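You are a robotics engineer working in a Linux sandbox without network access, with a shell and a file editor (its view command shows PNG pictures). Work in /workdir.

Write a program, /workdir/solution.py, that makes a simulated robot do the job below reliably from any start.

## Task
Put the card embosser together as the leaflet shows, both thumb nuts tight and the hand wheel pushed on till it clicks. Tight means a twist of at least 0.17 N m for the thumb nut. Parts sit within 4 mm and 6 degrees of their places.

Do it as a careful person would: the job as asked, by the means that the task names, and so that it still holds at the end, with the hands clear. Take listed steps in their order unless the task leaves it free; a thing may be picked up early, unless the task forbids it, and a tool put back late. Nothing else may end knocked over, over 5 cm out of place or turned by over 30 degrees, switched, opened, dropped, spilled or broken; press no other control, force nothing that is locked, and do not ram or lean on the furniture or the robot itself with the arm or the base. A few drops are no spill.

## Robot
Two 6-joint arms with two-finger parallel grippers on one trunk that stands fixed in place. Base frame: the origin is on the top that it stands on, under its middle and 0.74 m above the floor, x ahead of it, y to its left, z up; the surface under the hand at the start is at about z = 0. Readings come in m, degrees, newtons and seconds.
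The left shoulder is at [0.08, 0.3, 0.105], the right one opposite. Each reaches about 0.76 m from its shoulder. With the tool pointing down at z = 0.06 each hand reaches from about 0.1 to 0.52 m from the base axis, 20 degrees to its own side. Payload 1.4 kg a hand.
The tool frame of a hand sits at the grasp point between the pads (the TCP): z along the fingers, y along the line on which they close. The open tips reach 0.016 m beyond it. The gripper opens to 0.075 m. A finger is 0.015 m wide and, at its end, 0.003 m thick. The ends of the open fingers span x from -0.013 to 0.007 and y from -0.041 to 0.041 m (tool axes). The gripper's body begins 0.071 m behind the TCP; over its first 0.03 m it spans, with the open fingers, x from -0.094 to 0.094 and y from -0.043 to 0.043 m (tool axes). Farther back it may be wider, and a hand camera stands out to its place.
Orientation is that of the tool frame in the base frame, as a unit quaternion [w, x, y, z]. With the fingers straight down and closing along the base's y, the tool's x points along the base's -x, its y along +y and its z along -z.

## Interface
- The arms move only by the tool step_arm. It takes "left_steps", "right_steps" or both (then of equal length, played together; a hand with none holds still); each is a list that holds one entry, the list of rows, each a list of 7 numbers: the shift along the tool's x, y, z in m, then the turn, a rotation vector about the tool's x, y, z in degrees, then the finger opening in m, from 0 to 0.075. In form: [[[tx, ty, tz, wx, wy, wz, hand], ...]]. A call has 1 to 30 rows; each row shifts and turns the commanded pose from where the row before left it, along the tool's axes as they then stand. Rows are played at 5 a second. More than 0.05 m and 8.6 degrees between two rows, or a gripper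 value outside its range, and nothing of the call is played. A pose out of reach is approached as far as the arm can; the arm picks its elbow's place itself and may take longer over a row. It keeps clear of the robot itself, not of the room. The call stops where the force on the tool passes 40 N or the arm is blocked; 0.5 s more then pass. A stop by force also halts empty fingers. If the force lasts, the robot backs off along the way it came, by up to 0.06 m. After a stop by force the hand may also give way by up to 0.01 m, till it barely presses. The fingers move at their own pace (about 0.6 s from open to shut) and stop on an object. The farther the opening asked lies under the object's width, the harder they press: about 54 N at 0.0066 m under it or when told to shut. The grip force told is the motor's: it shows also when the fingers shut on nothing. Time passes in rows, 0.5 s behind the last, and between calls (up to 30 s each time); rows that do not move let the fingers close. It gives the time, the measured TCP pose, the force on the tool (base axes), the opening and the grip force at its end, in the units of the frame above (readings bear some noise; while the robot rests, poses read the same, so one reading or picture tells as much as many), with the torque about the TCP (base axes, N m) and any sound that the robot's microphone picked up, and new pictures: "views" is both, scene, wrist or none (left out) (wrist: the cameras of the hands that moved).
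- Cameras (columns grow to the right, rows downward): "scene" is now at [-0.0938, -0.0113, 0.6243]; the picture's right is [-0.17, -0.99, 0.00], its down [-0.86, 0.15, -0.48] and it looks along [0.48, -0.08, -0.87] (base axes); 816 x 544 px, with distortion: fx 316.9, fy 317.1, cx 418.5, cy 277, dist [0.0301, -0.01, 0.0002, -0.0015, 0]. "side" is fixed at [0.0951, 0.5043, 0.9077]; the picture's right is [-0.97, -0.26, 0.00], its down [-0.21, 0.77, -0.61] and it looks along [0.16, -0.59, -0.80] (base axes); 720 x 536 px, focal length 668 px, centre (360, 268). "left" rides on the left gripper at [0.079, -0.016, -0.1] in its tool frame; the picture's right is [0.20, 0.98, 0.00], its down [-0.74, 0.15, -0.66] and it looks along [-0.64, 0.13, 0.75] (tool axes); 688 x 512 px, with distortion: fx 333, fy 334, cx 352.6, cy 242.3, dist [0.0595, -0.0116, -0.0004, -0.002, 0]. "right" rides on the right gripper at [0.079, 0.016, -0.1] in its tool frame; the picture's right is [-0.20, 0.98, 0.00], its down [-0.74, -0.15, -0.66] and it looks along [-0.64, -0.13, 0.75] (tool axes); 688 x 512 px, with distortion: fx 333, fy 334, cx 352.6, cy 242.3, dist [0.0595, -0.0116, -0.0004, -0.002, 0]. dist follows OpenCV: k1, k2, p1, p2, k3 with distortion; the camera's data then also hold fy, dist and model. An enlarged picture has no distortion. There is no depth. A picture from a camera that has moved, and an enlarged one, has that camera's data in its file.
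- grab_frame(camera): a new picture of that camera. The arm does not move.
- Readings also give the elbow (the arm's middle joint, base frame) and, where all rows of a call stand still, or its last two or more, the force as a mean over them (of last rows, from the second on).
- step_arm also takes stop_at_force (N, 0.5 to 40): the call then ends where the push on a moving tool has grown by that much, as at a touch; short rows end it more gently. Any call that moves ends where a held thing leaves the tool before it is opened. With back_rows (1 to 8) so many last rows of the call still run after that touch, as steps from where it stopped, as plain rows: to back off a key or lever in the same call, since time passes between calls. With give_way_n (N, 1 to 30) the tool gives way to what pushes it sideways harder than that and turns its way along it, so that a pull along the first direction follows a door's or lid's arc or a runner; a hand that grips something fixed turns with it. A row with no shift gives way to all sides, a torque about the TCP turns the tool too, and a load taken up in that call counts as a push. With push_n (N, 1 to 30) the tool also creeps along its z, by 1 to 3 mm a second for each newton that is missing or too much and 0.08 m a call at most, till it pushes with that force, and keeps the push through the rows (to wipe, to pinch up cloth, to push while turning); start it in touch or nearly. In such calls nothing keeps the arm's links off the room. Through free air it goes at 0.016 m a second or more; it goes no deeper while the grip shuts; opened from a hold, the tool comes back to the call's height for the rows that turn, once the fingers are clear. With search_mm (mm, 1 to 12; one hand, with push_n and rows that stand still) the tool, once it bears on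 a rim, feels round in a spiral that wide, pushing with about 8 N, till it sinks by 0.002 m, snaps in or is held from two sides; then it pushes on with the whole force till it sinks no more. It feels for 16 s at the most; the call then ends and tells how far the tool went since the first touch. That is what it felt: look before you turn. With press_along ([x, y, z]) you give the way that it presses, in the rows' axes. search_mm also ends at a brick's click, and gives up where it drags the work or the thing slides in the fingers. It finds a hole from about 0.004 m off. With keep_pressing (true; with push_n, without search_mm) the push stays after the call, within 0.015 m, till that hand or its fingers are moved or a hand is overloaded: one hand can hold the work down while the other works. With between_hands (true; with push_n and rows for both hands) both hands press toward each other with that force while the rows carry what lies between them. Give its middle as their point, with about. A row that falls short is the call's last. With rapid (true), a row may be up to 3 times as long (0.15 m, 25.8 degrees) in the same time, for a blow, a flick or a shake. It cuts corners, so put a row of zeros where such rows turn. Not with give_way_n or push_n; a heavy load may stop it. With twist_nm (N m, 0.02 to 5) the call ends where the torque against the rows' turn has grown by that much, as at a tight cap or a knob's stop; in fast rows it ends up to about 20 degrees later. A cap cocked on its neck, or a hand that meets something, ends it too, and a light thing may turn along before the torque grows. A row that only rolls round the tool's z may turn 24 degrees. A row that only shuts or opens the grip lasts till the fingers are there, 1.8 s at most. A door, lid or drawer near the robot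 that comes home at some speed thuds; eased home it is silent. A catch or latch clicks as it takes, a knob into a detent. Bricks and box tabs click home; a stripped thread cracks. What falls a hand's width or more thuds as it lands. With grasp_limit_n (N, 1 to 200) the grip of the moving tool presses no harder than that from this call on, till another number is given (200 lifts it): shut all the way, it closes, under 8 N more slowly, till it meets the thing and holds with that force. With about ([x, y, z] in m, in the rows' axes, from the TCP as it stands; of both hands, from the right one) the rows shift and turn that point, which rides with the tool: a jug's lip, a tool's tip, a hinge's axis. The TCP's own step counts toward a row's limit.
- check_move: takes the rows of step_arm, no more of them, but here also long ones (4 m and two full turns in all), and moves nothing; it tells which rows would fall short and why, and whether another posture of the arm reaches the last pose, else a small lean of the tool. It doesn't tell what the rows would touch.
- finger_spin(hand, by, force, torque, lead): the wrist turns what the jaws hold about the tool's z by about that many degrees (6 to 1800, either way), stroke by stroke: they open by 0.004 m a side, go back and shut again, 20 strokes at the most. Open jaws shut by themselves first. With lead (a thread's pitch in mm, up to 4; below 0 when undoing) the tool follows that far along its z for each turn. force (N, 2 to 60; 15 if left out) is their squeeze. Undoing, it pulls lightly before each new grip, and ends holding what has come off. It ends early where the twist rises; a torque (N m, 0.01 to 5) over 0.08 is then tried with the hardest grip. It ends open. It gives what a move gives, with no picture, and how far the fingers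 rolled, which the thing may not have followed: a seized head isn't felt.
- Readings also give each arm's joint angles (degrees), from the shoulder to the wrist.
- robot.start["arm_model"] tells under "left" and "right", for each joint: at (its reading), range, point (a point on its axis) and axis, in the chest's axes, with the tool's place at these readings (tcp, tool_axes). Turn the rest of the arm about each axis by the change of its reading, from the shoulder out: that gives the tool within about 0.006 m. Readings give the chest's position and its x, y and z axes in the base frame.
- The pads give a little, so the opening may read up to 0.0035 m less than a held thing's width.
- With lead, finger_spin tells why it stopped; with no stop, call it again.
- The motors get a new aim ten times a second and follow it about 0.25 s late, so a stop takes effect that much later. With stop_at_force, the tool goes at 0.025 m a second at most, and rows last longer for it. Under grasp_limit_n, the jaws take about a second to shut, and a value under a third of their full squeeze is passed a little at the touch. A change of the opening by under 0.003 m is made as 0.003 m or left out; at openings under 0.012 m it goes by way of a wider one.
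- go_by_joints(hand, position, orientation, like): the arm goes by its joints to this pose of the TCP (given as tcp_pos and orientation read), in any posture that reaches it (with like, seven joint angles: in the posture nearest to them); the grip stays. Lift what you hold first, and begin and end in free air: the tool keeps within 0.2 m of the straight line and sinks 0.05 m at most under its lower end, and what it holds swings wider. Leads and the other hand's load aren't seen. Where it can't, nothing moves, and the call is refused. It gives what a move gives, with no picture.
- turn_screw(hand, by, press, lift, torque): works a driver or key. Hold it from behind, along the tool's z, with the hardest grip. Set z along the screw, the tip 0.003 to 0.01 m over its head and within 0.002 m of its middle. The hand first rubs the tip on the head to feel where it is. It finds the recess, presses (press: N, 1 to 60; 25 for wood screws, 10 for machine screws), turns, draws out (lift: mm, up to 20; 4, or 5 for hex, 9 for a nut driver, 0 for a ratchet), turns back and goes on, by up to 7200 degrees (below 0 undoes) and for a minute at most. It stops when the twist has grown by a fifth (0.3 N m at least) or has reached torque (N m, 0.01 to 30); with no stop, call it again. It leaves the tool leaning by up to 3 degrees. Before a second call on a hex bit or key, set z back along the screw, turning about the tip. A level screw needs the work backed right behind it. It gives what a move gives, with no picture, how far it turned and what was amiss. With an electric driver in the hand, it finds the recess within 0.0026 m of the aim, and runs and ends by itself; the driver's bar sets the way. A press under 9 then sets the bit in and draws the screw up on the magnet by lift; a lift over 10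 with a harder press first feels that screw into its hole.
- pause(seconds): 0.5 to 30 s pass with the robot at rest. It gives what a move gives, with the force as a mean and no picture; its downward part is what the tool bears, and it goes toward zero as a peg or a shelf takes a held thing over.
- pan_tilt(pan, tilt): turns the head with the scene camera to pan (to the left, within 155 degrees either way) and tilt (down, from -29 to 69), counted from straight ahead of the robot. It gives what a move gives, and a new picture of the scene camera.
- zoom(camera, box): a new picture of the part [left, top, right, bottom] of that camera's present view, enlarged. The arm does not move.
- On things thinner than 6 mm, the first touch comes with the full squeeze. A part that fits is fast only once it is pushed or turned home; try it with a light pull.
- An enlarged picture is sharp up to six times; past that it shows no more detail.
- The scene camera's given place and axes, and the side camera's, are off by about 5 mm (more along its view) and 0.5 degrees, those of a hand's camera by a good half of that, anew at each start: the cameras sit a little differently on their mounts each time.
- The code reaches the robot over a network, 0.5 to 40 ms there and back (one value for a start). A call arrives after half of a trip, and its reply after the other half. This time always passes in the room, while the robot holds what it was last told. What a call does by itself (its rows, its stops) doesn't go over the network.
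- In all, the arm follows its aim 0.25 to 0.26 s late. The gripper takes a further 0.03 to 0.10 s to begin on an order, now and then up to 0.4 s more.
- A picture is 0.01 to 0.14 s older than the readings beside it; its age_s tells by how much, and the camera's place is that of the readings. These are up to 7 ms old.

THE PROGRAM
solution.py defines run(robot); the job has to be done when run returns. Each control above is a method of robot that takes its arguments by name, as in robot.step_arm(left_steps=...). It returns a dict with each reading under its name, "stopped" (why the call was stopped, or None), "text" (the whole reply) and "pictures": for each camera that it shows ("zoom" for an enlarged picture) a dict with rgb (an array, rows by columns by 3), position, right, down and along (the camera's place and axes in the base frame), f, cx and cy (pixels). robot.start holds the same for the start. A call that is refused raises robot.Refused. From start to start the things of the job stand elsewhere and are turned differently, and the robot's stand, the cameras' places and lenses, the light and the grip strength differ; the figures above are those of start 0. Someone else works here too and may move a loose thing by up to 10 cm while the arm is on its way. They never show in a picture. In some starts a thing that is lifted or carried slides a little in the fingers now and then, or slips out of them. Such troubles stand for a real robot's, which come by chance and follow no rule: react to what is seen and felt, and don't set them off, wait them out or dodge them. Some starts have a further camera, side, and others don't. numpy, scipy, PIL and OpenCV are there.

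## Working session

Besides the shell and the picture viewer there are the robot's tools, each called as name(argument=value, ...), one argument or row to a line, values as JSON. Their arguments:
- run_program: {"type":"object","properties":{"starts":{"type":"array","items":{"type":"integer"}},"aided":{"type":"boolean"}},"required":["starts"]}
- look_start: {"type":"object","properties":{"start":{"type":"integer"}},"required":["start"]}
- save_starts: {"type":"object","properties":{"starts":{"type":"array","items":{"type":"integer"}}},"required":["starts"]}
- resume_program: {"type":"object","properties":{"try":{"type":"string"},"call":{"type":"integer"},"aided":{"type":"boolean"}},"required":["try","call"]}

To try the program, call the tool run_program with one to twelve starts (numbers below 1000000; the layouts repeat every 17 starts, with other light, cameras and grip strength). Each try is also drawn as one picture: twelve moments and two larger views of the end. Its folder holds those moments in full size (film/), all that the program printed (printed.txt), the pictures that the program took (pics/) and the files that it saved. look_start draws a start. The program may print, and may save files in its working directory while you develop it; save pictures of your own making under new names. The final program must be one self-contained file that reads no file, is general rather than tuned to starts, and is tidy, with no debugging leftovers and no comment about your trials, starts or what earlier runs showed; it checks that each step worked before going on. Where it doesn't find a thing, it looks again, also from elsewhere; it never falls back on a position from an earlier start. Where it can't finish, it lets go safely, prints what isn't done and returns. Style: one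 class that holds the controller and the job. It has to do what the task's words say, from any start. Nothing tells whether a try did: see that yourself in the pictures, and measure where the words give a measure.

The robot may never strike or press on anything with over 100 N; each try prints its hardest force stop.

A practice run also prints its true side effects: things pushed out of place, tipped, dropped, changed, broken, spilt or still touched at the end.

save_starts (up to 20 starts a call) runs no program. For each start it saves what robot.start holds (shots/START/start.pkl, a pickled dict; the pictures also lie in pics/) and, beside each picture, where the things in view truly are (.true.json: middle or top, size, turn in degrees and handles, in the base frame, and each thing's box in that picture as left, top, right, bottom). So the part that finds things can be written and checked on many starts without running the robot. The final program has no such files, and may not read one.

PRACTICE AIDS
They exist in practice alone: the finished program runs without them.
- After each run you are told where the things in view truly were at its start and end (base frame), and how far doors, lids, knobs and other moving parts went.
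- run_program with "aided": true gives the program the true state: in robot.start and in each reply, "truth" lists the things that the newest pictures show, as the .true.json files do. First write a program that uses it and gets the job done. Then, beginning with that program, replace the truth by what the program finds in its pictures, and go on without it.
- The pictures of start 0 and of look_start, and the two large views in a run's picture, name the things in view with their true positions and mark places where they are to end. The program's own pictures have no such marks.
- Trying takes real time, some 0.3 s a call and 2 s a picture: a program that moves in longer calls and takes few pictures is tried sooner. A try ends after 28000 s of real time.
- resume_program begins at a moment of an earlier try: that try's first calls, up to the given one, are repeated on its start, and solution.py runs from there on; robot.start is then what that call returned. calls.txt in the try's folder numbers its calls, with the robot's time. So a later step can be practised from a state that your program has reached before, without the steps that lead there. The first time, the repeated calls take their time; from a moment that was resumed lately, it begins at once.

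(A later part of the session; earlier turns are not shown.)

```bash
cd /workdir && cat src/b_arm.py src/z_dev.py
```

```text
# ---------------------------------------------------------------- the arm

JOINTS = [0, 1, 3, 4, 5, 6]
FRICTION = np.array([0.55, 1.1, 1.3, 1.1, 0.9, 0.7]) * DEG  # lag at which a joint starts to slide
SHAKE = FRICTION * (1, 1, -1, 1, 1, 1)
TIP = 15.7  # from the TCP to the fingers' ends
OPEN = 0.075


def arm_of(start, hand):
    """The arm's chain and state. offset leads from joint readings to true angles, sag from
    a command to the readings at rest, goal holds the readings wanted, aim the commanded pose."""
    model, chest = start['arm_model'][hand], np.array(start['chest position'])
    shot = start['pictures'][hand]
    w, x, y, z = start[hand + '_orientation']
    read = pose(Rotation.from_quat([x, y, z, w]).as_matrix(), start[hand + '_tcp_pos'])
    camera = Rotation.from_matrix(np.c_[shot['right'], shot['down'], shot['along']]).as_matrix()
    return Record(
        hand=hand, zero=np.array(model['at'])[JOINTS] * DEG, limits=np.array(model['range'])[JOINTS].T * DEG,
        points=np.array(model['point'])[JOINTS] + chest, axes=unit(np.array(model['axis'])[JOINTS]),
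        home=pose(Rotation.from_matrix(np.transpose(model['tool_axes'])).as_matrix(), model['tcp'] + chest),
        mount=inverse(read) @ pose(camera, shot['position']),
        lens=Record(f=shot['f'], centre=np.array([shot['cx'], shot['cy']]), size=np.array(shot['rgb'].shape[1::-1])),
        offset=np.zeros(6), sag=np.zeros(6), goal=np.array(start[hand + '_joint angles'])[JOINTS] * DEG,
        aim=read, opening=start[hand + '_opening'])


def chain(arm, angles):
    """The tool's pose and its Jacobian."""
    axes, place, lines_ = np.eye(3), np.zeros(3), []
    for axis, point, angle in zip(arm.axes, arm.points, angles - arm.zero):
        lines_.append((axes @ axis, axes @ point + place))
        axes = axes @ rotation(axis * angle)
        place = lines_[-1][1] - axes @ point
    tool = pose(axes, place) @ arm.home
    along, through = np.array(lines_).transpose(1, 0, 2)
    return tool, np.vstack([np.cross(along, tool[:3, 3] - through).T, along.T])


def tool_at(arm, readings):
    return chain(arm, readings + arm.offset)[0]


def readings_for(arm, target):
    """The joint readings at which the tool truly has this pose, or None."""
    x, y = target[:2, 3] - arm.points[0][:2]
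    angles = arm.zero.copy()
    angles[0] = np.arctan2(y, x)
    angles[5] = (angles[0] - np.arctan2(-target[0, 1], target[1, 1]) + np.pi) % (2 * np.pi) - np.pi
    for _ in range(25):
        tool, jacobian = chain(arm, angles)
        error = difference(target, tool)
        if np.abs(error).max() < 1e-5:
            return angles - arm.offset
        step = np.linalg.solve(jacobian.T @ jacobian + 1e-6 * np.eye(6), jacobian.T @ error)
        angles += step * min(1, 0.5 / np.abs(step).max())
    return None


def slack(arm, readings):
    """Degrees between the joints and their limits, beyond what shaking them takes."""
    if readings is None:
        return -99.0
    return min((readings - arm.limits[0]).min(), (arm.limits[1] - readings).min()) / DEG - 2.5


def raised(arm, tool, height):
    """Readings for the tool at another height, leaning outward as far as the wrist needs."""
    tool = pose(tool[:3, :3], [*tool[:2, 3], height])
    hinge = unit(np.cross(tool[:3, 3] - arm.points[0], Z))
    for lean in range(0, 60, 3):
        readings = readings_for(arm, turn(hinge, lean, tool[:3, 3]) @ tool)
        if slack(arm, readings) > 0:
            return readings
    return None


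def between(arm, start, end, stride=0.025, swing=7.0):
    """Readings in even steps from start, which is left out, to end."""
    step = difference(tool_at(arm, end), tool_at(arm, start))
    count = max(norm(step[:3]) / stride, norm(step[3:]) / DEG / swing, np.abs(end - start).max() / DEG / swing)
    return list(np.linspace(start, end, int(count) + 2)[1:])


def grasp(yaw, tilt, anchor, depth):
    """A tool pose from above whose fingers reach depth past the anchor."""
    return shift(anchor) @ turn(Z, yaw) @ turn(Y, 180 - tilt) @ shift(0, 0, depth - TIP)


# ---------------------------------------------------------------- the parts

def part_kind(width, spread, rest, entry, play, grips, twins, short=0.0, way=Z):
    """Sizes in mm. width lies between the fingers and spread is their opening before and after
    the grip. rest lists the heights at which the part lies. It first meets the frame entry from
    its seat, along way, may then be off by play (along the frame's axes), and is let go short of
    the seat. twins are the turns that leave it looking the same."""
    return Record(width=width * MM, spread=np.array(spread) * MM, rest=rest, entry=entry, way=way, short=short,
                  play=np.array(play) * MM, twins=twins,
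                  grips=[Record(tool=grasp(*grip), cost=cost) for *grip, cost in sorted(grips, key=lambda g: g[-1])])


def across(height, depth, places, yaws=(90,)):
    return [(yaw, tilt, (0, y, height), depth, abs(tilt - 10) / 12 + abs(y) / 10)
            for yaw in yaws for tilt in range(-10, 31, 5) for y in places]


def upright(height, depth):
    return [(0, tilt, (0, 0, height), depth, abs(tilt - 10) / 12) for tilt in range(-25, 31, 5)]


HALF_TURNS = [turn(Z, 0), turn(Z, 180)]
ROLLS = [turn(Y, angle) for angle in (0, 10, -10)]
KINDS = {
    'feed table': part_kind(44, (66, 56), [5], 8, (1, 1, 9), across(46.5, 9, (0, -10)), HALF_TURNS),
    'rubber roller': part_kind(32, (50, 42), [21], 62, (1.5, 1.5, 9), across(0, 8, (0, -8, -16, 8), (90, -90)), ROLLS),
    'bearing block': part_kind(19.4, (38, 30), [5], 50, (1, 0.3, 9), upright(16, 4.5), HALF_TURNS, 3),
    'fluted roller': part_kind(32, (50, 44), [21], 29, (1.5, 1.5, 9), across(0, 8, (0, -8)),
                               [roll @ half for roll in ROLLS for half in HALF_TURNS]),
    'pressure block': part_kind(19.4, (38, 30), [5], 17, (1, 0.3, 9), upright(14, 4), HALF_TURNS, 4),
    'bridge plate': part_kind(52, (72, 66), [14, 4], 18, (0.6, 0.6, 9), across(4, 6, (0, -10)), HALF_TURNS),
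    'thumb nut': part_kind(24, (42, 36), [5], 10, (0.5, 0.5, 9), upright(9.5, 4),
                           [turn(Z, angle) for angle in sorted(range(-180, 180, 15), key=abs)]),
    'hand wheel': part_kind(51, (70, 64), [31], 18, (0.8, 9, 0.8),
                            [(yaw, tilt, (0, 0, 0), 8, 0) for yaw in (90, -90) for tilt in range(-40, 41, 8)],
                            [turn(Y, angle) for angle in (0, 15, -15, 30, -30, 45, -45)], way=Y),
}

# The leaflet's steps: each part and its seat in the frame.
STEPS = [
    ('feed table', (-54, 0, 12)),
    ('rubber roller', (0, 0, 44)),
    ('bearing block', (0, -60, 50)), ('bearing block', (0, 60, 50)),
    ('fluted roller', (0, 0, 77)),
    ('pressure block', (0, -60, 83)), ('pressure block', (0, 60, 83)),
    ('bridge plate', (0, 0, 101)),
    ('thumb nut', (-17, -60, 109)), ('thumb nut', (17, 60, 109)),
    ('hand wheel', (0, 81, 44)),
]


def thing(kind, pieces, seat=(0, 0, 0)):
    return Record(kind=kind, model=shape(pieces), coarse=shape(pieces, 3), seat=shift(seat), pose=None,
                  grip=None, fitted=None, twin=np.eye(4))


def room_pieces():
    """What the hand keeps clear of, from the frame: table, leaflets and the wall at the right."""
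    return [box(-600, 600, -700, 700, -60, 6), box(-600, 600, -700, -435, 0, 600),
            prism([(0, 158), (0, 500), (400, 500), (400, 460)], -500, 700, axis=1)]


# ================= development harness =================
import pickle,time,os,traceback
np.set_printoptions(precision=2,suppress=True,linewidth=200)
def fmt(T): return '%s %s'%((T[:3,3]/MM).round(1),(rotation_vector(T)/DEG).round(1))
class Proxy:
    def __init__(s,r,n=0): s.r=r;s.start=r.start;s.n=n;s.Refused=r.Refused;s.t=0
    def __getattr__(s,k):
        def f(**kw):
            s.n+=1;r=getattr(s.r,k)(**kw);s.t=r.get('t',s.t)
            lines=[l for l in r['text'].split('\n') if not l.startswith(('left_','right_','t:','chest','head','right joints','left joints'))]
            if k!='zoom' and (r.get('stopped') or [l for l in lines if l.strip()]): print('  !',s.n,k,r.get('stopped'),' | '.join(lines)[:400])
            if k=='zoom': s.shot=r['pictures']['zoom']
            if 'truth' in r: s.truth=r['truth']
            return r
        return f
class Dev(Assembly):
    def look(s,*a,**k):
        pic=super().look(*a,**k);pic.n=s.robot.n;pic.items=[];s.flush();s.pic=pic;pic.rgb=s.robot.shot['rgb'];pic.blk=s.carried(s.tool(),s.reply[s.arm.hand+'_opening'])[:1]
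        pic.state=pickle.dumps(s.state(True));pic.shot=s.robot.shot
        return pic
    def flush(s):
        pic=getattr(s,'pic',None)
        if pic is None: return
        im=pic.rgb[:,:,::-1].copy()
        for sh,T,ok,blk in pic.items:
            k,_=visible(pic,sh,T,blk)
            for u,v in project(pic,apply(T,sh.points[k])): cv2.circle(im,(int(u*16),int(v*16)),7,(0,255,0) if ok else (0,0,255),-1,cv2.LINE_AA,4)
        cv2.imwrite('o%03d.jpg'%pic.n,im,[1,92]);s.pic=None
        pickle.dump((cv2.imencode('.png',pic.rgb)[1],{k:v for k,v in pic.shot.items() if k!='rgb'},pic.state),open('p%03d.pkl'%pic.n,'wb'))
    def measure(s,pic,item,at,*a,**k):
        f=super().measure(pic,item,at,*a,**k)
        if not getattr(s,'quiet',0):
            pic.items.append((item.model,f.pose if f else at,bool(f),s.blockers(item)))
            if VERBOSE or not f: print('   see',pic.n,item.kind,'NONE' if not f else 'match %.2f colour %.2f share %.2f  moved %s %s'%(f.match,f.colour,f.share,((apply(f.pose,item.model.middle)-apply(at,item.model.middle))/MM).round(1),(difference(f.pose,at)[3:]/DEG).round(1)))
        return f
    def search(s,pic,item,*a,**k):
        t=time.time();s.quiet=1;f=super().search(pic,item,*a,**k);s.quiet=0
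        if f: pic.items.append((item.model,f.pose,True,s.blockers(item)))
        print('   search',pic.n,item.kind,'%.1fs'%(time.time()-t),f and 'match %.2f colour %.2f share %.2f %s'%(f.match,f.colour,f.share,fmt(f.pose)))
        return f
    def calibrate(s):
        m=s.arm.mount.copy();super().calibrate();print('offset',s.arm.offset/DEG,'mount',fmt(inverse(m)@s.arm.mount),'frame',fmt(s.frame.pose))
    def state(s,light=True):
        strip=lambda p:{k:v for k,v in vars(p).items() if k not in('model','coarse')}
        d={k:v for k,v in vars(s).items() if k not in('robot','frame','parts','room','columns','hands','held','pic','reply')}
        return dict(d=d,frame=strip(s.frame),parts=[strip(p) for p in s.parts],held=[i for i,p in enumerate(s.parts) if p is s.held],n=s.robot.n,reply={k:v for k,v in s.reply.items() if k not in('pictures','truth')})
    def mark(s,name):
        pickle.dump(s.state(),open('s%03d.pkl'%s.robot.n,'wb'));print('== call',s.robot.n,'t %.0f'%s.robot.t,'real %.0f'%(time.time()-T00),name)
    def restore(s,S):
        vars(s).update(S['d']);vars(s.frame).update(S['frame']);s.reply=S['reply']
        for p,d in zip(s.parts,S['parts']): vars(p).update(d)
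        s.held=s.parts[S['held'][0]] if S['held'] else None
def revive(S,robot=None):
    start=pickle.load(open('/workdir/shots/1/start.pkl','rb'))
    job=Dev(Record(start=start,n=S['n'],t=0));job.restore(S)
    if robot: job.robot=Proxy(robot,S['n'])
    return job
VERBOSE=1;RESUME=None;T00=time.time()
def run(robot):
    global T00;T00=time.time()
    job=revive(pickle.load(open(RESUME,'rb')),robot) if RESUME else Dev(Proxy(robot))
    try: main(job)
    except Exception: print(traceback.format_exc()[-1500:])
    job.flush();job.mark('end')
def main(job): job.run()
```

```bash
cd /workdir && cat src/c_job.py
```

```text
class Assembly:
    """Controls the robot and does the job. A step that fails raises RuntimeError."""

    def __init__(self, robot):
        self.robot, self.reply = robot, robot.start
        self.arm = arm_of(robot.start, 'right')
        self.frame = thing('frame', frame_pieces())
        self.parts = [thing(kind, part_pieces(kind), seat) for kind, seat in STEPS]
        self.room = shape(room_pieces(), 200)
        self.columns = shape([lathe((55, 0), (55, 260), at=self.arm.points[1][:2] / MM, n=12),
                              lathe((55, 0), (55, 600), n=12)], 20)
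        self.hands, self.white, self.held = {}, None, None

    # ------------------------------------------------------------ moving

    def readings(self):
        """The joint readings, sharpened by the finer reading of the TCP."""
        rounded = np.array(self.reply[self.arm.hand + '_joint angles'])[JOINTS] * DEG
        tool, jacobian = chain(self.arm, rounded)
        lever = jacobian[:3]
        miss = self.reply[self.arm.hand + '_tcp_pos'] - tool[:3, 3]
        return rounded + lever.T @ np.linalg.solve(lever @ lever.T + 0.02 * np.eye(3), miss)

    def tool(self):
        return tool_at(self.arm, self.readings())

    def play(self, path, extra=0.0, **options):
        """Sends the joints along a path of wanted readings, with extra angles on top."""
        arm = self.arm
        rows = []
        for command in np.array(path) + extra - arm.sag:
            whole = difference(chain(arm, command)[0], arm.aim)
            count = int(max(norm(whole[:3]) / 0.048, norm(whole[3:]) / DEG / 8.4)) + 1
            for _ in range(count):
                aim = moved(arm.aim, whole / count)
                step, arm.aim = inverse(arm.aim) @ aim, aim
                rows.append([*step[:3, 3].tolist(), *(rotation_vector(step) / DEG).tolist(), float(arm.opening)])
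        for first in range(0, len(rows), 30):
            self.reply = self.robot.step_arm(**{arm.hand + '_steps': [rows[first:first + 30]]}, **options)
        arm.goal = path[-1]

    def follow(self, path):
        """Plays a path, leading each moving joint by what friction holds it back."""
        path = np.array(path)
        speed = np.diff(np.vstack([self.arm.goal, path]), axis=0)
        total = np.abs(speed).sum(0)
        lead = FRICTION * 0.8 * np.sign(speed) * np.minimum(total / (0.6 * DEG), 1)
        self.play(path, lead)

    def glide(self, target, stride=0.008):
        """Moves the tool along a straight line."""
        start = tool_at(self.arm, self.arm.goal)
        step = difference(target, start)
        count = int(max(norm(step[:3]) / stride, norm(step[3:]) / DEG / 4)) + 1
        path = [readings_for(self.arm, moved(start, step * (i + 1) / count)) for i in range(count)]
        if min(slack(self.arm, readings) for readings in path) < -1.5:
            raise RuntimeError('the way is out of reach')
        self.follow(path)

    def settle(self, goal=None, free=True):
        """Shakes the joints out of their friction, ever more gently, so that they rest on goal."""
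        goal = self.arm.goal if goal is None else goal
        swings = np.repeat(np.linspace(1.3, 0.5, 14) * (-1) ** np.arange(14), 2)
        self.play([goal] * 30, np.outer(np.r_[swings, 0, 0], SHAKE))
        if free:
            self.arm.sag += 0.7 * (self.readings() - goal)

    def set_fingers(self, opening):
        self.arm.opening = min(opening, OPEN)
        self.reply = self.robot.step_arm(**{self.arm.hand + '_steps': [[[0.0] * 6 + [self.arm.opening]] * 2]})

    def travel(self, target):
        """Takes the tool to the readings target, over whatever stands in between."""
        arm = self.arm
        ends = [tool_at(arm, arm.goal), tool_at(arm, target)]
        need = min(0.018, *[self.clearance(end, arm.opening) - 0.002 for end in ends])
        low = max(end[2, 3] for end in ends)
        for height in np.arange(low, max(low, 0.26) + 0.01, 0.02):
            up, down = [[first] + [raised(arm, end, z) for z in np.linspace(
                end[2, 3], height, int((height - end[2, 3]) / 0.02 + 0.9) + 1)[1:]]
                for first, end in zip((arm.goal, target), ends)]
            if any(readings is None for readings in up + down):
                continue
            over = [tool_at(arm, readings) for readings in between(arm, up[-1], down[-1])]
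            short = len(over) <= 3
            if all((short or self.lowest(tool) > 0.07) and self.clearance(tool, arm.opening) > need for tool in over):
                stops = up + down[::-1]
                self.follow([step for a, b in zip(stops, stops[1:]) for step in between(arm, a, b)])
                return
        raise RuntimeError('there is no clear way')

    # ------------------------------------------------------------ room to move

    def hand(self, opening):
        key = round(opening / MM)
        if key not in self.hands:
            self.hands[key] = shape(hand_pieces(key * MM), 3)
        return self.hands[key]

    def standing(self, without=None):
        """The models and poses of the things whose places are known."""
        return [(item.coarse, item.pose) for item in [self.frame] + self.parts
                if item.pose is not None and item is not self.held and item is not without]

    def carried(self, tool, opening):
        load = [(self.held.coarse, tool @ self.held.grip)] if self.held else []
        return [(self.hand(opening), tool)] + load

    def lowest(self, tool):
        return min(apply(at, model.probes)[:, 2].min() for model, at in self.carried(tool, self.arm.opening))

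    def surroundings(self):
        room = [] if self.frame.pose is None else [(self.room, self.frame.pose)]
        return [(self.columns, np.eye(4))] + room

    def clearance(self, tool, opening, loaded=True, without=None):
        movers = self.carried(tool, opening)[:2 if loaded else 1]
        least = 0.02
        for mover in movers:
            for obstacle in self.standing(without) + self.surroundings():
                least = gap_between(*mover, *obstacle, least)
        return least

    def ease(self, tools, opening, without=None):
        """How comfortably the empty hand takes these poses, in degrees or mm to spare."""
        least = 4.0
        for tool in tools:
            least = min(least, slack(self.arm, readings_for(self.arm, tool)))
            if least < 0:
                return least
        return min(least, *[self.clearance(tool, opening, False, without) / MM for tool in tools])

    # ------------------------------------------------------------ seeing

    def look(self, points=None):
        """A picture from the wrist camera, enlarged to take in the points."""
        lens = self.arm.lens
        middle, half = lens.size / 2, lens.size / 2
        lens.eye = self.tool() @ self.arm.mount
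        if points is not None:
            pixels = np.clip(project(lens, np.array(points)), 0, lens.size)
            half = half * np.clip((np.ptp(pixels, axis=0) / lens.size).max() * 1.1, 0.25, 1)
            middle = np.clip((pixels.min(0) + pixels.max(0)) / 2, half, lens.size - half)
        corners = np.r_[middle - half, middle + half].round().astype(int).tolist()
        shot = self.robot.zoom(camera=self.arm.hand, box=corners)['pictures']['zoom']
        return picture(shot, lens.eye, self.white)

    def around(self, item, margin):
        """Points that span a thing and a margin in mm round it."""
        at = item.pose if item is not self.held else self.tool() @ item.grip
        return (apply(at, item.coarse.probes)[:, None] + np.vstack([np.eye(3), -np.eye(3)]) * margin * MM).reshape(-1, 3)

    def blockers(self, item):
        """What may hide a thing from the camera."""
        hand = self.carried(self.tool(), self.reply[self.arm.hand + '_opening'])
        return hand[:1 if item is self.held else 2] + self.standing(item)

    def measure(self, pic, item, at, firmness, reach=12, across=Z):
        """Fits a thing that should lie within reach mm of a pose. None if it isn't there."""
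        blockers = self.blockers(item)
        pixels = reach * MM * pic.f / norm(apply(at, item.model.middle) - pic.eye[:3, 3])
        guess = slide(pic, item.kind, item.model, at, pixels, blockers, 2 if pixels < 50 else 4, across)
        best = max((fit(pic, item.model, start, firmness, blockers, at) for start in (at, guess.pose)),
                   key=lambda found: found.match)
        best.colour = colour_share(pic, item.kind, item.model, best.pose, blockers)
        return best if best.match > 0.6 and best.colour > 0.5 else None

    def search(self, pic, item, attitudes, step=0.04):
        """Looks for a thing all over the picture's part of the work area."""
        blockers = self.blockers(item)
        colour = cv2.integral(painted(pic, item.kind))
        level = 4 if item.model.radius > 0.04 else 2
        guesses = []
        for x in np.arange(0.12, 0.56, step):
            for y in np.arange(-0.48, 0.2, step):
                spot = apply(pose(place=(x, y, 0)) @ attitudes[0], item.model.middle)
                pixel, scale = project(pic, spot), pic.f / norm(spot - pic.eye[:3, 3])
                (left, top), (right, bottom) = np.clip(
                    [pixel - step * scale, pixel + step * scale], 0, pic.size).astype(int)
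                area = colour[bottom, right] - colour[top, right] - colour[bottom, left] + colour[top, left]
                if in_picture(pic, pixel) and area > (0.01 * scale) ** 2:
                    reach = 16 * np.ceil(0.65 * step * scale / 16)
                    guesses += [slide(pic, item.kind, item.coarse, pose(place=(x, y, 0)) @ attitude, reach,
                                      blockers[:1], level) for attitude in attitudes]
        guesses = [guess for guess in guesses if guess.share > 0.4 and self.vacant(item, guess.pose)]
        guesses.sort(key=lambda guess: -guess.score * min(guess.share + 0.3, 1))
        fits = [self.measure(pic, item, guess.pose, belief((10, 10, 4), (2, 2, 8)), 4) for guess in guesses[:8]]
        fits = [found for found in fits if found and found.match > 0.7 and found.colour > 0.7 and found.share > 0.45]
        return max(fits, key=lambda found: found.match + 0.1 * found.share, default=None)

    def vacant(self, item, at):
        """Whether a thing could lie there: in the room and not within another."""
        if self.frame.pose is None:
            return True
        middle = apply(at, item.model.middle)
        x, y, _ = apply(inverse(self.frame.pose), middle)
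        return x < 0.16 and y > -0.44 and all(
            norm(apply(other.pose, other.model.middle) - middle) > 0.016 for other in self.parts
            if other is not item and other is not self.held and other.pose is not None)

    def view_of(self, point, yaw, height=0.17):
        """Readings from which the camera has the point well in view."""
        hinge = unit(np.cross(point - self.arm.points[0], Z))
        sight = self.arm.mount[:3, :3] @ (0, -0.36, 1)
        for lean in range(0, 60, 3):
            axes = (turn(hinge, lean) @ turn(Z, yaw) @ turn(Y, 180))[:3, :3]
            eye, way = axes @ self.arm.mount[:3, 3], axes @ sight
            tool = pose(axes, point - eye - way * (point[2] - eye[2] - height) / way[2])
            readings = readings_for(self.arm, tool)
            if slack(self.arm, readings) > 0 and self.clearance(tool, self.arm.opening) > 0.008:
                return readings
        return None

    def see_frame(self, pic, reach=10, firmness=belief(4, 0.7)):
        """Brings the frame's pose, and that of the parts in it, up to date."""
        found = self.measure(pic, self.frame, self.frame.pose, firmness, reach, pic.eye[:3, 2])
        if found:
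            self.frame.pose = found.pose
            for part in self.parts:
                if part.fitted is not None:
                    part.pose = found.pose @ part.fitted
        return found

    # ------------------------------------------------------------ getting to know the place

    def align_camera(self, pic):
        """Finds how the camera really sits, from where the fingers show."""
        outline, tool = finger_outline(self.reply[self.arm.hand + '_opening']), self.tool()
        guess = slide(pic, None, outline, tool, 24, across=pic.eye[:3, 2])
        found = fit(pic, outline, guess.pose, belief(5, 0.15), expected=tool)
        return inverse(found.pose) @ pic.eye if found.match > 0.85 else None

    def find_frame(self):
        for point, yaw in (((0.33, -0.04, 0.03), -60), ((0.36, -0.08, 0.03), 10), ((0.33, 0.06, 0.03), 40),
                           ((0.33, -0.2, 0.03), -60)):
            self.travel(self.view_of(np.array(point), yaw, 0.2))
            pic = self.look()
            self.white = pic.white
            found = self.search(pic, self.frame, [turn(Z, angle) for angle in (0, -7, 7, -14, 14)], 0.05)
            if found:
                self.frame.pose = found.pose
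                return
        raise RuntimeError("the frame isn't to be seen")

    def calibrate(self):
        """Views the frame, which stands level on the table, from several sides, and works out
        the camera's mount and the errors of the joint readings from that."""
        arm, views, mounts = self.arm, [], []
        for x, y, yaw, height in ((30, -20, -55, 0.17), (30, 50, 0, 0.2), (-30, 20, 100, 0.17), (-50, -50, 50, 0.17),
                                  (-10, -60, -10, 0.17)):
            target = self.view_of(apply(self.frame.pose, np.array([x, y, 40]) * MM), yaw, height)
            if target is None:
                continue
            self.travel(target)
            pic = self.look()
            mounts.append(self.align_camera(pic))
            if self.see_frame(pic, 25, belief(15, 5)):
                views.append((self.readings(), inverse(self.frame.pose) @ pic.eye))
        mounts = [difference(mount, arm.mount) for mount in mounts if mount is not None]
        if len(views) < 2 or not mounts:
            raise RuntimeError("the camera can't be calibrated")
        arm.mount = moved(arm.mount, np.median(mounts, axis=0))
        start = pose(place=self.frame.pose[:3, 3] * (1, 1, 0))

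        def misses(x):
            frame = moved(start, np.r_[x[6:9], 0, 0, x[9]])
            errors = [difference(frame @ eye, chain(arm, readings + x[:6])[0] @ arm.mount) for readings, eye in views]
            return np.r_[(errors / np.repeat([1.2 * MM, 0.3 * DEG], 3)).ravel(),
                         x[:6] / (np.array([1, 1, 1, 1.5, 2, 3]) * DEG), x[8] / MM]

        x = least_squares(misses, np.zeros(10), x_scale=0.01).x
        print((misses(x)[:-7].reshape(-1,6)*np.repeat([1.2,.3],3)).round(1))#DEV
        arm.offset, self.frame.pose = x[:6], moved(start, np.r_[x[6:9], 0, 0, x[9]])

    def attitudes(self, part):
        """The ways in which a part may lie."""
        step, span = {'thumb nut': (1, 0.5), 'rubber roller': (6, 360), 'hand wheel': (12, 180)}.get(
            part.kind, (6 if part.model.radius > 0.04 else 15, 180))
        return [shift(0, 0, height) @ turn(Z, yaw) for height in KINDS[part.kind].rest
                for yaw in np.arange(0, span, step)]

    def survey(self, wanted):
        """Looks over the work area, view by view, until the wanted parts are found."""
        self.set_fingers(0.0)
        for x, y, yaw in ((-30, -180, -75), (-50, -290, -75), (60, -230, -20), (-110, -250, -60),
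                          (-20, -230, 60), (-90, -60, -50), (0, 80, 50), (70, -60, 20)):
            target = self.view_of(apply(self.frame.pose, np.array([x, y, 15]) * MM), yaw)
            if target is None:
                continue
            self.travel(target)
            pic = self.look()
            for part in sorted(self.parts, key=lambda part: -part.model.radius):
                if part.pose is None:
                    found = self.search(pic, part, self.attitudes(part))
                    part.pose = found and found.pose
            if all(part.pose is not None for part in wanted):
                return

    # ------------------------------------------------------------ choosing a grip

    def seated(self, part, back=0.0, twin=None):
        """The part's pose at its seat, or back mm before it."""
        twin = part.twin if twin is None else twin
        return self.frame.pose @ shift(KINDS[part.kind].way * back) @ part.seat @ twin

    def best_twin(self, part, tools_for, opening, without=None):
        """The easiest of the part's like-looking turns, as (ease, twin)."""
        best = (-99.0, None)
        for index, twin in enumerate(KINDS[part.kind].twins):
            if best[0] < 3.5 - 0.1 * index:
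                ease = self.ease(tools_for(twin), opening, without) - 0.1 * index
                best = max(best, (ease, twin), key=lambda option: option[0])
        return best

    def ease_lying(self, part, at, grip):
        return self.best_twin(part, lambda twin: [shift(0, 0, up) @ at @ twin @ grip for up in (0, 14, 30)],
                              KINDS[part.kind].spread[0], part)

    def ease_seated(self, part, grip):
        kind = KINDS[part.kind]
        return self.best_twin(part, lambda twin: [self.seated(part, back, twin) @ grip for back in (
            kind.entry + 12, kind.short, kind.entry / 2)], kind.spread[1], part)

    def choose_grip(self, part, at, ease_there):
        """The grip that suits both the part lying at a pose and the place where it goes."""
        best = Record(score=-99.0, ease=-99.0)
        for grip in KINDS[part.kind].grips:
            if best.score >= 4 - grip.cost:
                break
            here, twin = self.ease_lying(part, at, grip.tool)
            if here - grip.cost > best.score:
                there, twin_there = ease_there(grip.tool)
                if min(here, there) - grip.cost > best.score:
                    best = Record(score=min(here, there) - grip.cost, ease=min(here, there), tool=grip.tool,
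                                  twin=twin, twin_there=twin_there)
        return best

    # ------------------------------------------------------------ taking a part

    def see_lying(self, part, margin, reach):
        pic = self.look(self.around(part, margin))
        found = self.measure(pic, part, part.pose, belief((8, 8, 3), (1, 1, 8)), reach)
        if found:
            part.pose = found.pose
        return found

    def see_grip(self, pic):
        """Finds how the held part lies in the fingers now."""
        part, tool = self.held, self.tool()
        for swing in (0, 12, -12, 25, -25):
            at = tool @ turn(Y, swing, np.array([0, 0, 0.008])) @ part.grip
            found = self.measure(pic, part, at, belief((5, 1.5, 5), (3, 10, 3), tool), 10, pic.eye[:3, 2])
            if found and found.match > 0.7:
                part.grip = inverse(tool) @ found.pose
                return found
        return None

    def holding(self):
        width = KINDS[self.held.kind].width
        return width - 0.005 < self.reply[self.arm.hand + '_opening'] < width + 0.003

    def rise(self, millimetres):
        start = tool_at(self.arm, self.arm.goal)
        heights = start[2, 3] + np.linspace(0, millimetres, int(millimetres / 8) + 2)[1:] * MM
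        self.follow([readings for readings in (raised(self.arm, start, z) for z in heights) if readings is not None])

    def take(self, part, plan):
        """Picks the part up by the planned grip. False if it doesn't lie where it was seen."""
        kind = KINDS[part.kind]
        part.pose = planned = part.pose @ plan.twin
        self.arm.opening = kind.spread[0]
        tool = part.pose @ plan.tool
        self.travel(raised(self.arm, tool, tool[2, 3] + 0.05))
        if not self.see_lying(part, 25, 15):
            part.pose = None
            return False
        change = difference(part.pose, planned)
        if norm(change[:3]) > 0.012 or norm(change[3:]) > 6 * DEG:
            return False
        self.glide(shift(0, 0, 30) @ part.pose @ plan.tool)
        self.glide(shift(0, 0, 3) @ part.pose @ plan.tool)
        for _ in range(3):
            if not self.see_lying(part, 15, 8):
                part.pose = None
                self.rise(50)
                return False
            miss = difference(part.pose @ plan.tool, self.tool())
            print('  grasp miss',miss[:3]/MM,miss[3:]/DEG)#DEV
            if norm(miss[:3]) < 0.0015 and norm(miss[3:]) < 2 * DEG:
                break
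            self.settle(readings_for(self.arm, part.pose @ plan.tool))
        self.set_fingers(kind.width - 0.008)
        self.held, part.grip = part, inverse(self.tool()) @ part.pose
        print('  gripped',self.reply['right_opening'],self.reply['right_gripper_force'])#DEV
        if not self.holding():
            self.let_go(kind.spread[0], 50)
            return False
        self.rise(30)
        return True

    def let_go(self, opening, rise):
        part = self.held
        part.pose, self.held = self.tool() @ part.grip, None
        self.arm.goal = self.readings()
        self.play([self.arm.goal])
        self.set_fingers(opening)
        self.rise(rise)

    # ------------------------------------------------------------ putting a part in

    def sunk(self, readings, millimetres):
        """The readings after the shoulder alone has lowered the tool: at the frame's
        height that is straight down, and friction holds the other joints still."""
        return readings - np.eye(6)[1] * millimetres * MM / chain(self.arm, readings)[1][2, 1]

    def see_both(self, part):
        """Measures the held part and the frame in one picture."""
        seat = apply(self.seated(part), part.coarse.probes)
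        pic = self.look(np.vstack([self.around(part, 35), seat]))
        if not self.holding() or not self.see_grip(pic):
            raise RuntimeError(f'the {part.kind} has left the fingers')
        if not self.see_frame(pic):
            raise RuntimeError("the frame isn't to be seen")

    def astray(self, part, at, back):
        """How far, along the frame's axes, the part's leading points are off their way in."""
        probes = part.coarse.probes
        lead = probes @ part.twin[:3, :3].T @ KINDS[part.kind].way
        front = probes[lead < lead.min() + MM]
        off = (apply(at, front) - apply(self.seated(part, back), front)) @ self.frame.pose[:3, :3]
        return off[np.abs(off).argmax(0), range(3)]

    def line_up(self, part, gap=5.0):
        """Brings the held part to rest gap mm before its way in."""
        kind = KINDS[part.kind]
        for attempt in range(10):
            touch = readings_for(self.arm, self.seated(part, kind.entry) @ inverse(part.grip))
            goal = self.sunk(touch, -gap)
            if attempt == 0:
                self.follow(between(self.arm, self.arm.goal, goal, 0.008))
            self.settle(goal)
            self.see_both(part)
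            height = (inverse(self.seated(part, kind.entry)) @ self.tool() @ part.grip)[2, 3] / MM
            off = self.astray(part, tool_at(self.arm, self.sunk(self.readings(), height)) @ part.grip, kind.entry)
            print('  line up',self.robot.n,'height %.1f'%height,'off',off/MM,'joints',(self.readings()-goal)/DEG,'grip',fmt(part.grip))#DEV
            if (np.abs(off) < kind.play * (1 + attempt / 10)).all():
                break
        return height

    def insert(self, part):
        kind = KINDS[part.kind]
        tool = self.seated(part, kind.entry + 22) @ inverse(part.grip)
        self.travel(raised(self.arm, tool, tool[2, 3]))
        self.see_both(part)
        height = self.line_up(part)
        goal, depth = self.arm.goal, min(7, kind.entry - kind.short)
        start = self.readings()
        self.play([self.sunk(goal, down) for down in np.linspace(0, height + depth, 8)], np.eye(6)[1] * FRICTION)
        print('  sunk',(self.readings()-start)/DEG,'wanted',(self.arm.goal-goal)[1]/DEG,'off',self.astray(part,self.tool()@part.grip,kind.entry-depth)/MM)#DEV
        self.see_both(part)
        print('  seen',self.astray(part,self.tool()@part.grip,kind.entry-depth)/MM)#DEV
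        self.glide(self.seated(part, kind.short) @ inverse(part.grip), 0.005)
        print('  down',self.astray(part,self.tool()@part.grip,kind.short)/MM,self.reply['right_contact_force'])#DEV
        self.see_both(part)
        print('  seen',self.astray(part,self.tool()@part.grip,kind.short)/MM)#DEV
        self.let_go(kind.spread[1], kind.entry + 25)
        part.fitted = inverse(self.frame.pose) @ self.seated(part)
        pic = self.look(self.around(part, 50))
        self.see_frame(pic)
        found = self.measure(pic, part, part.pose, belief(3, 3), 5)
        print('  placed',found and fmt(inverse(self.seated(part))@found.pose))#DEV

    def fit_part(self, part):
        for _ in range(5):
            if part.pose is None:
                self.survey([part])
            plan = self.choose_grip(part, part.pose, lambda grip: self.ease_seated(part, grip))
            print('  plan',part.kind,'ease %.1f'%plan.ease,fmt(plan.tool@turn(Y,180)))#DEV
            part.twin = plan.twin_there
            if self.take(part, plan):
                self.insert(part)
                return

    def run(self):
        if self.frame.pose is None:#DEV
            self.find_frame()
            self.calibrate()
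            self.survey(self.parts)
        for part in self.parts[:8]:
            if part.fitted is None:
                self.mark(part.kind)#DEV
                self.fit_part(part)


def run(robot):
    Assembly(robot).run()
```

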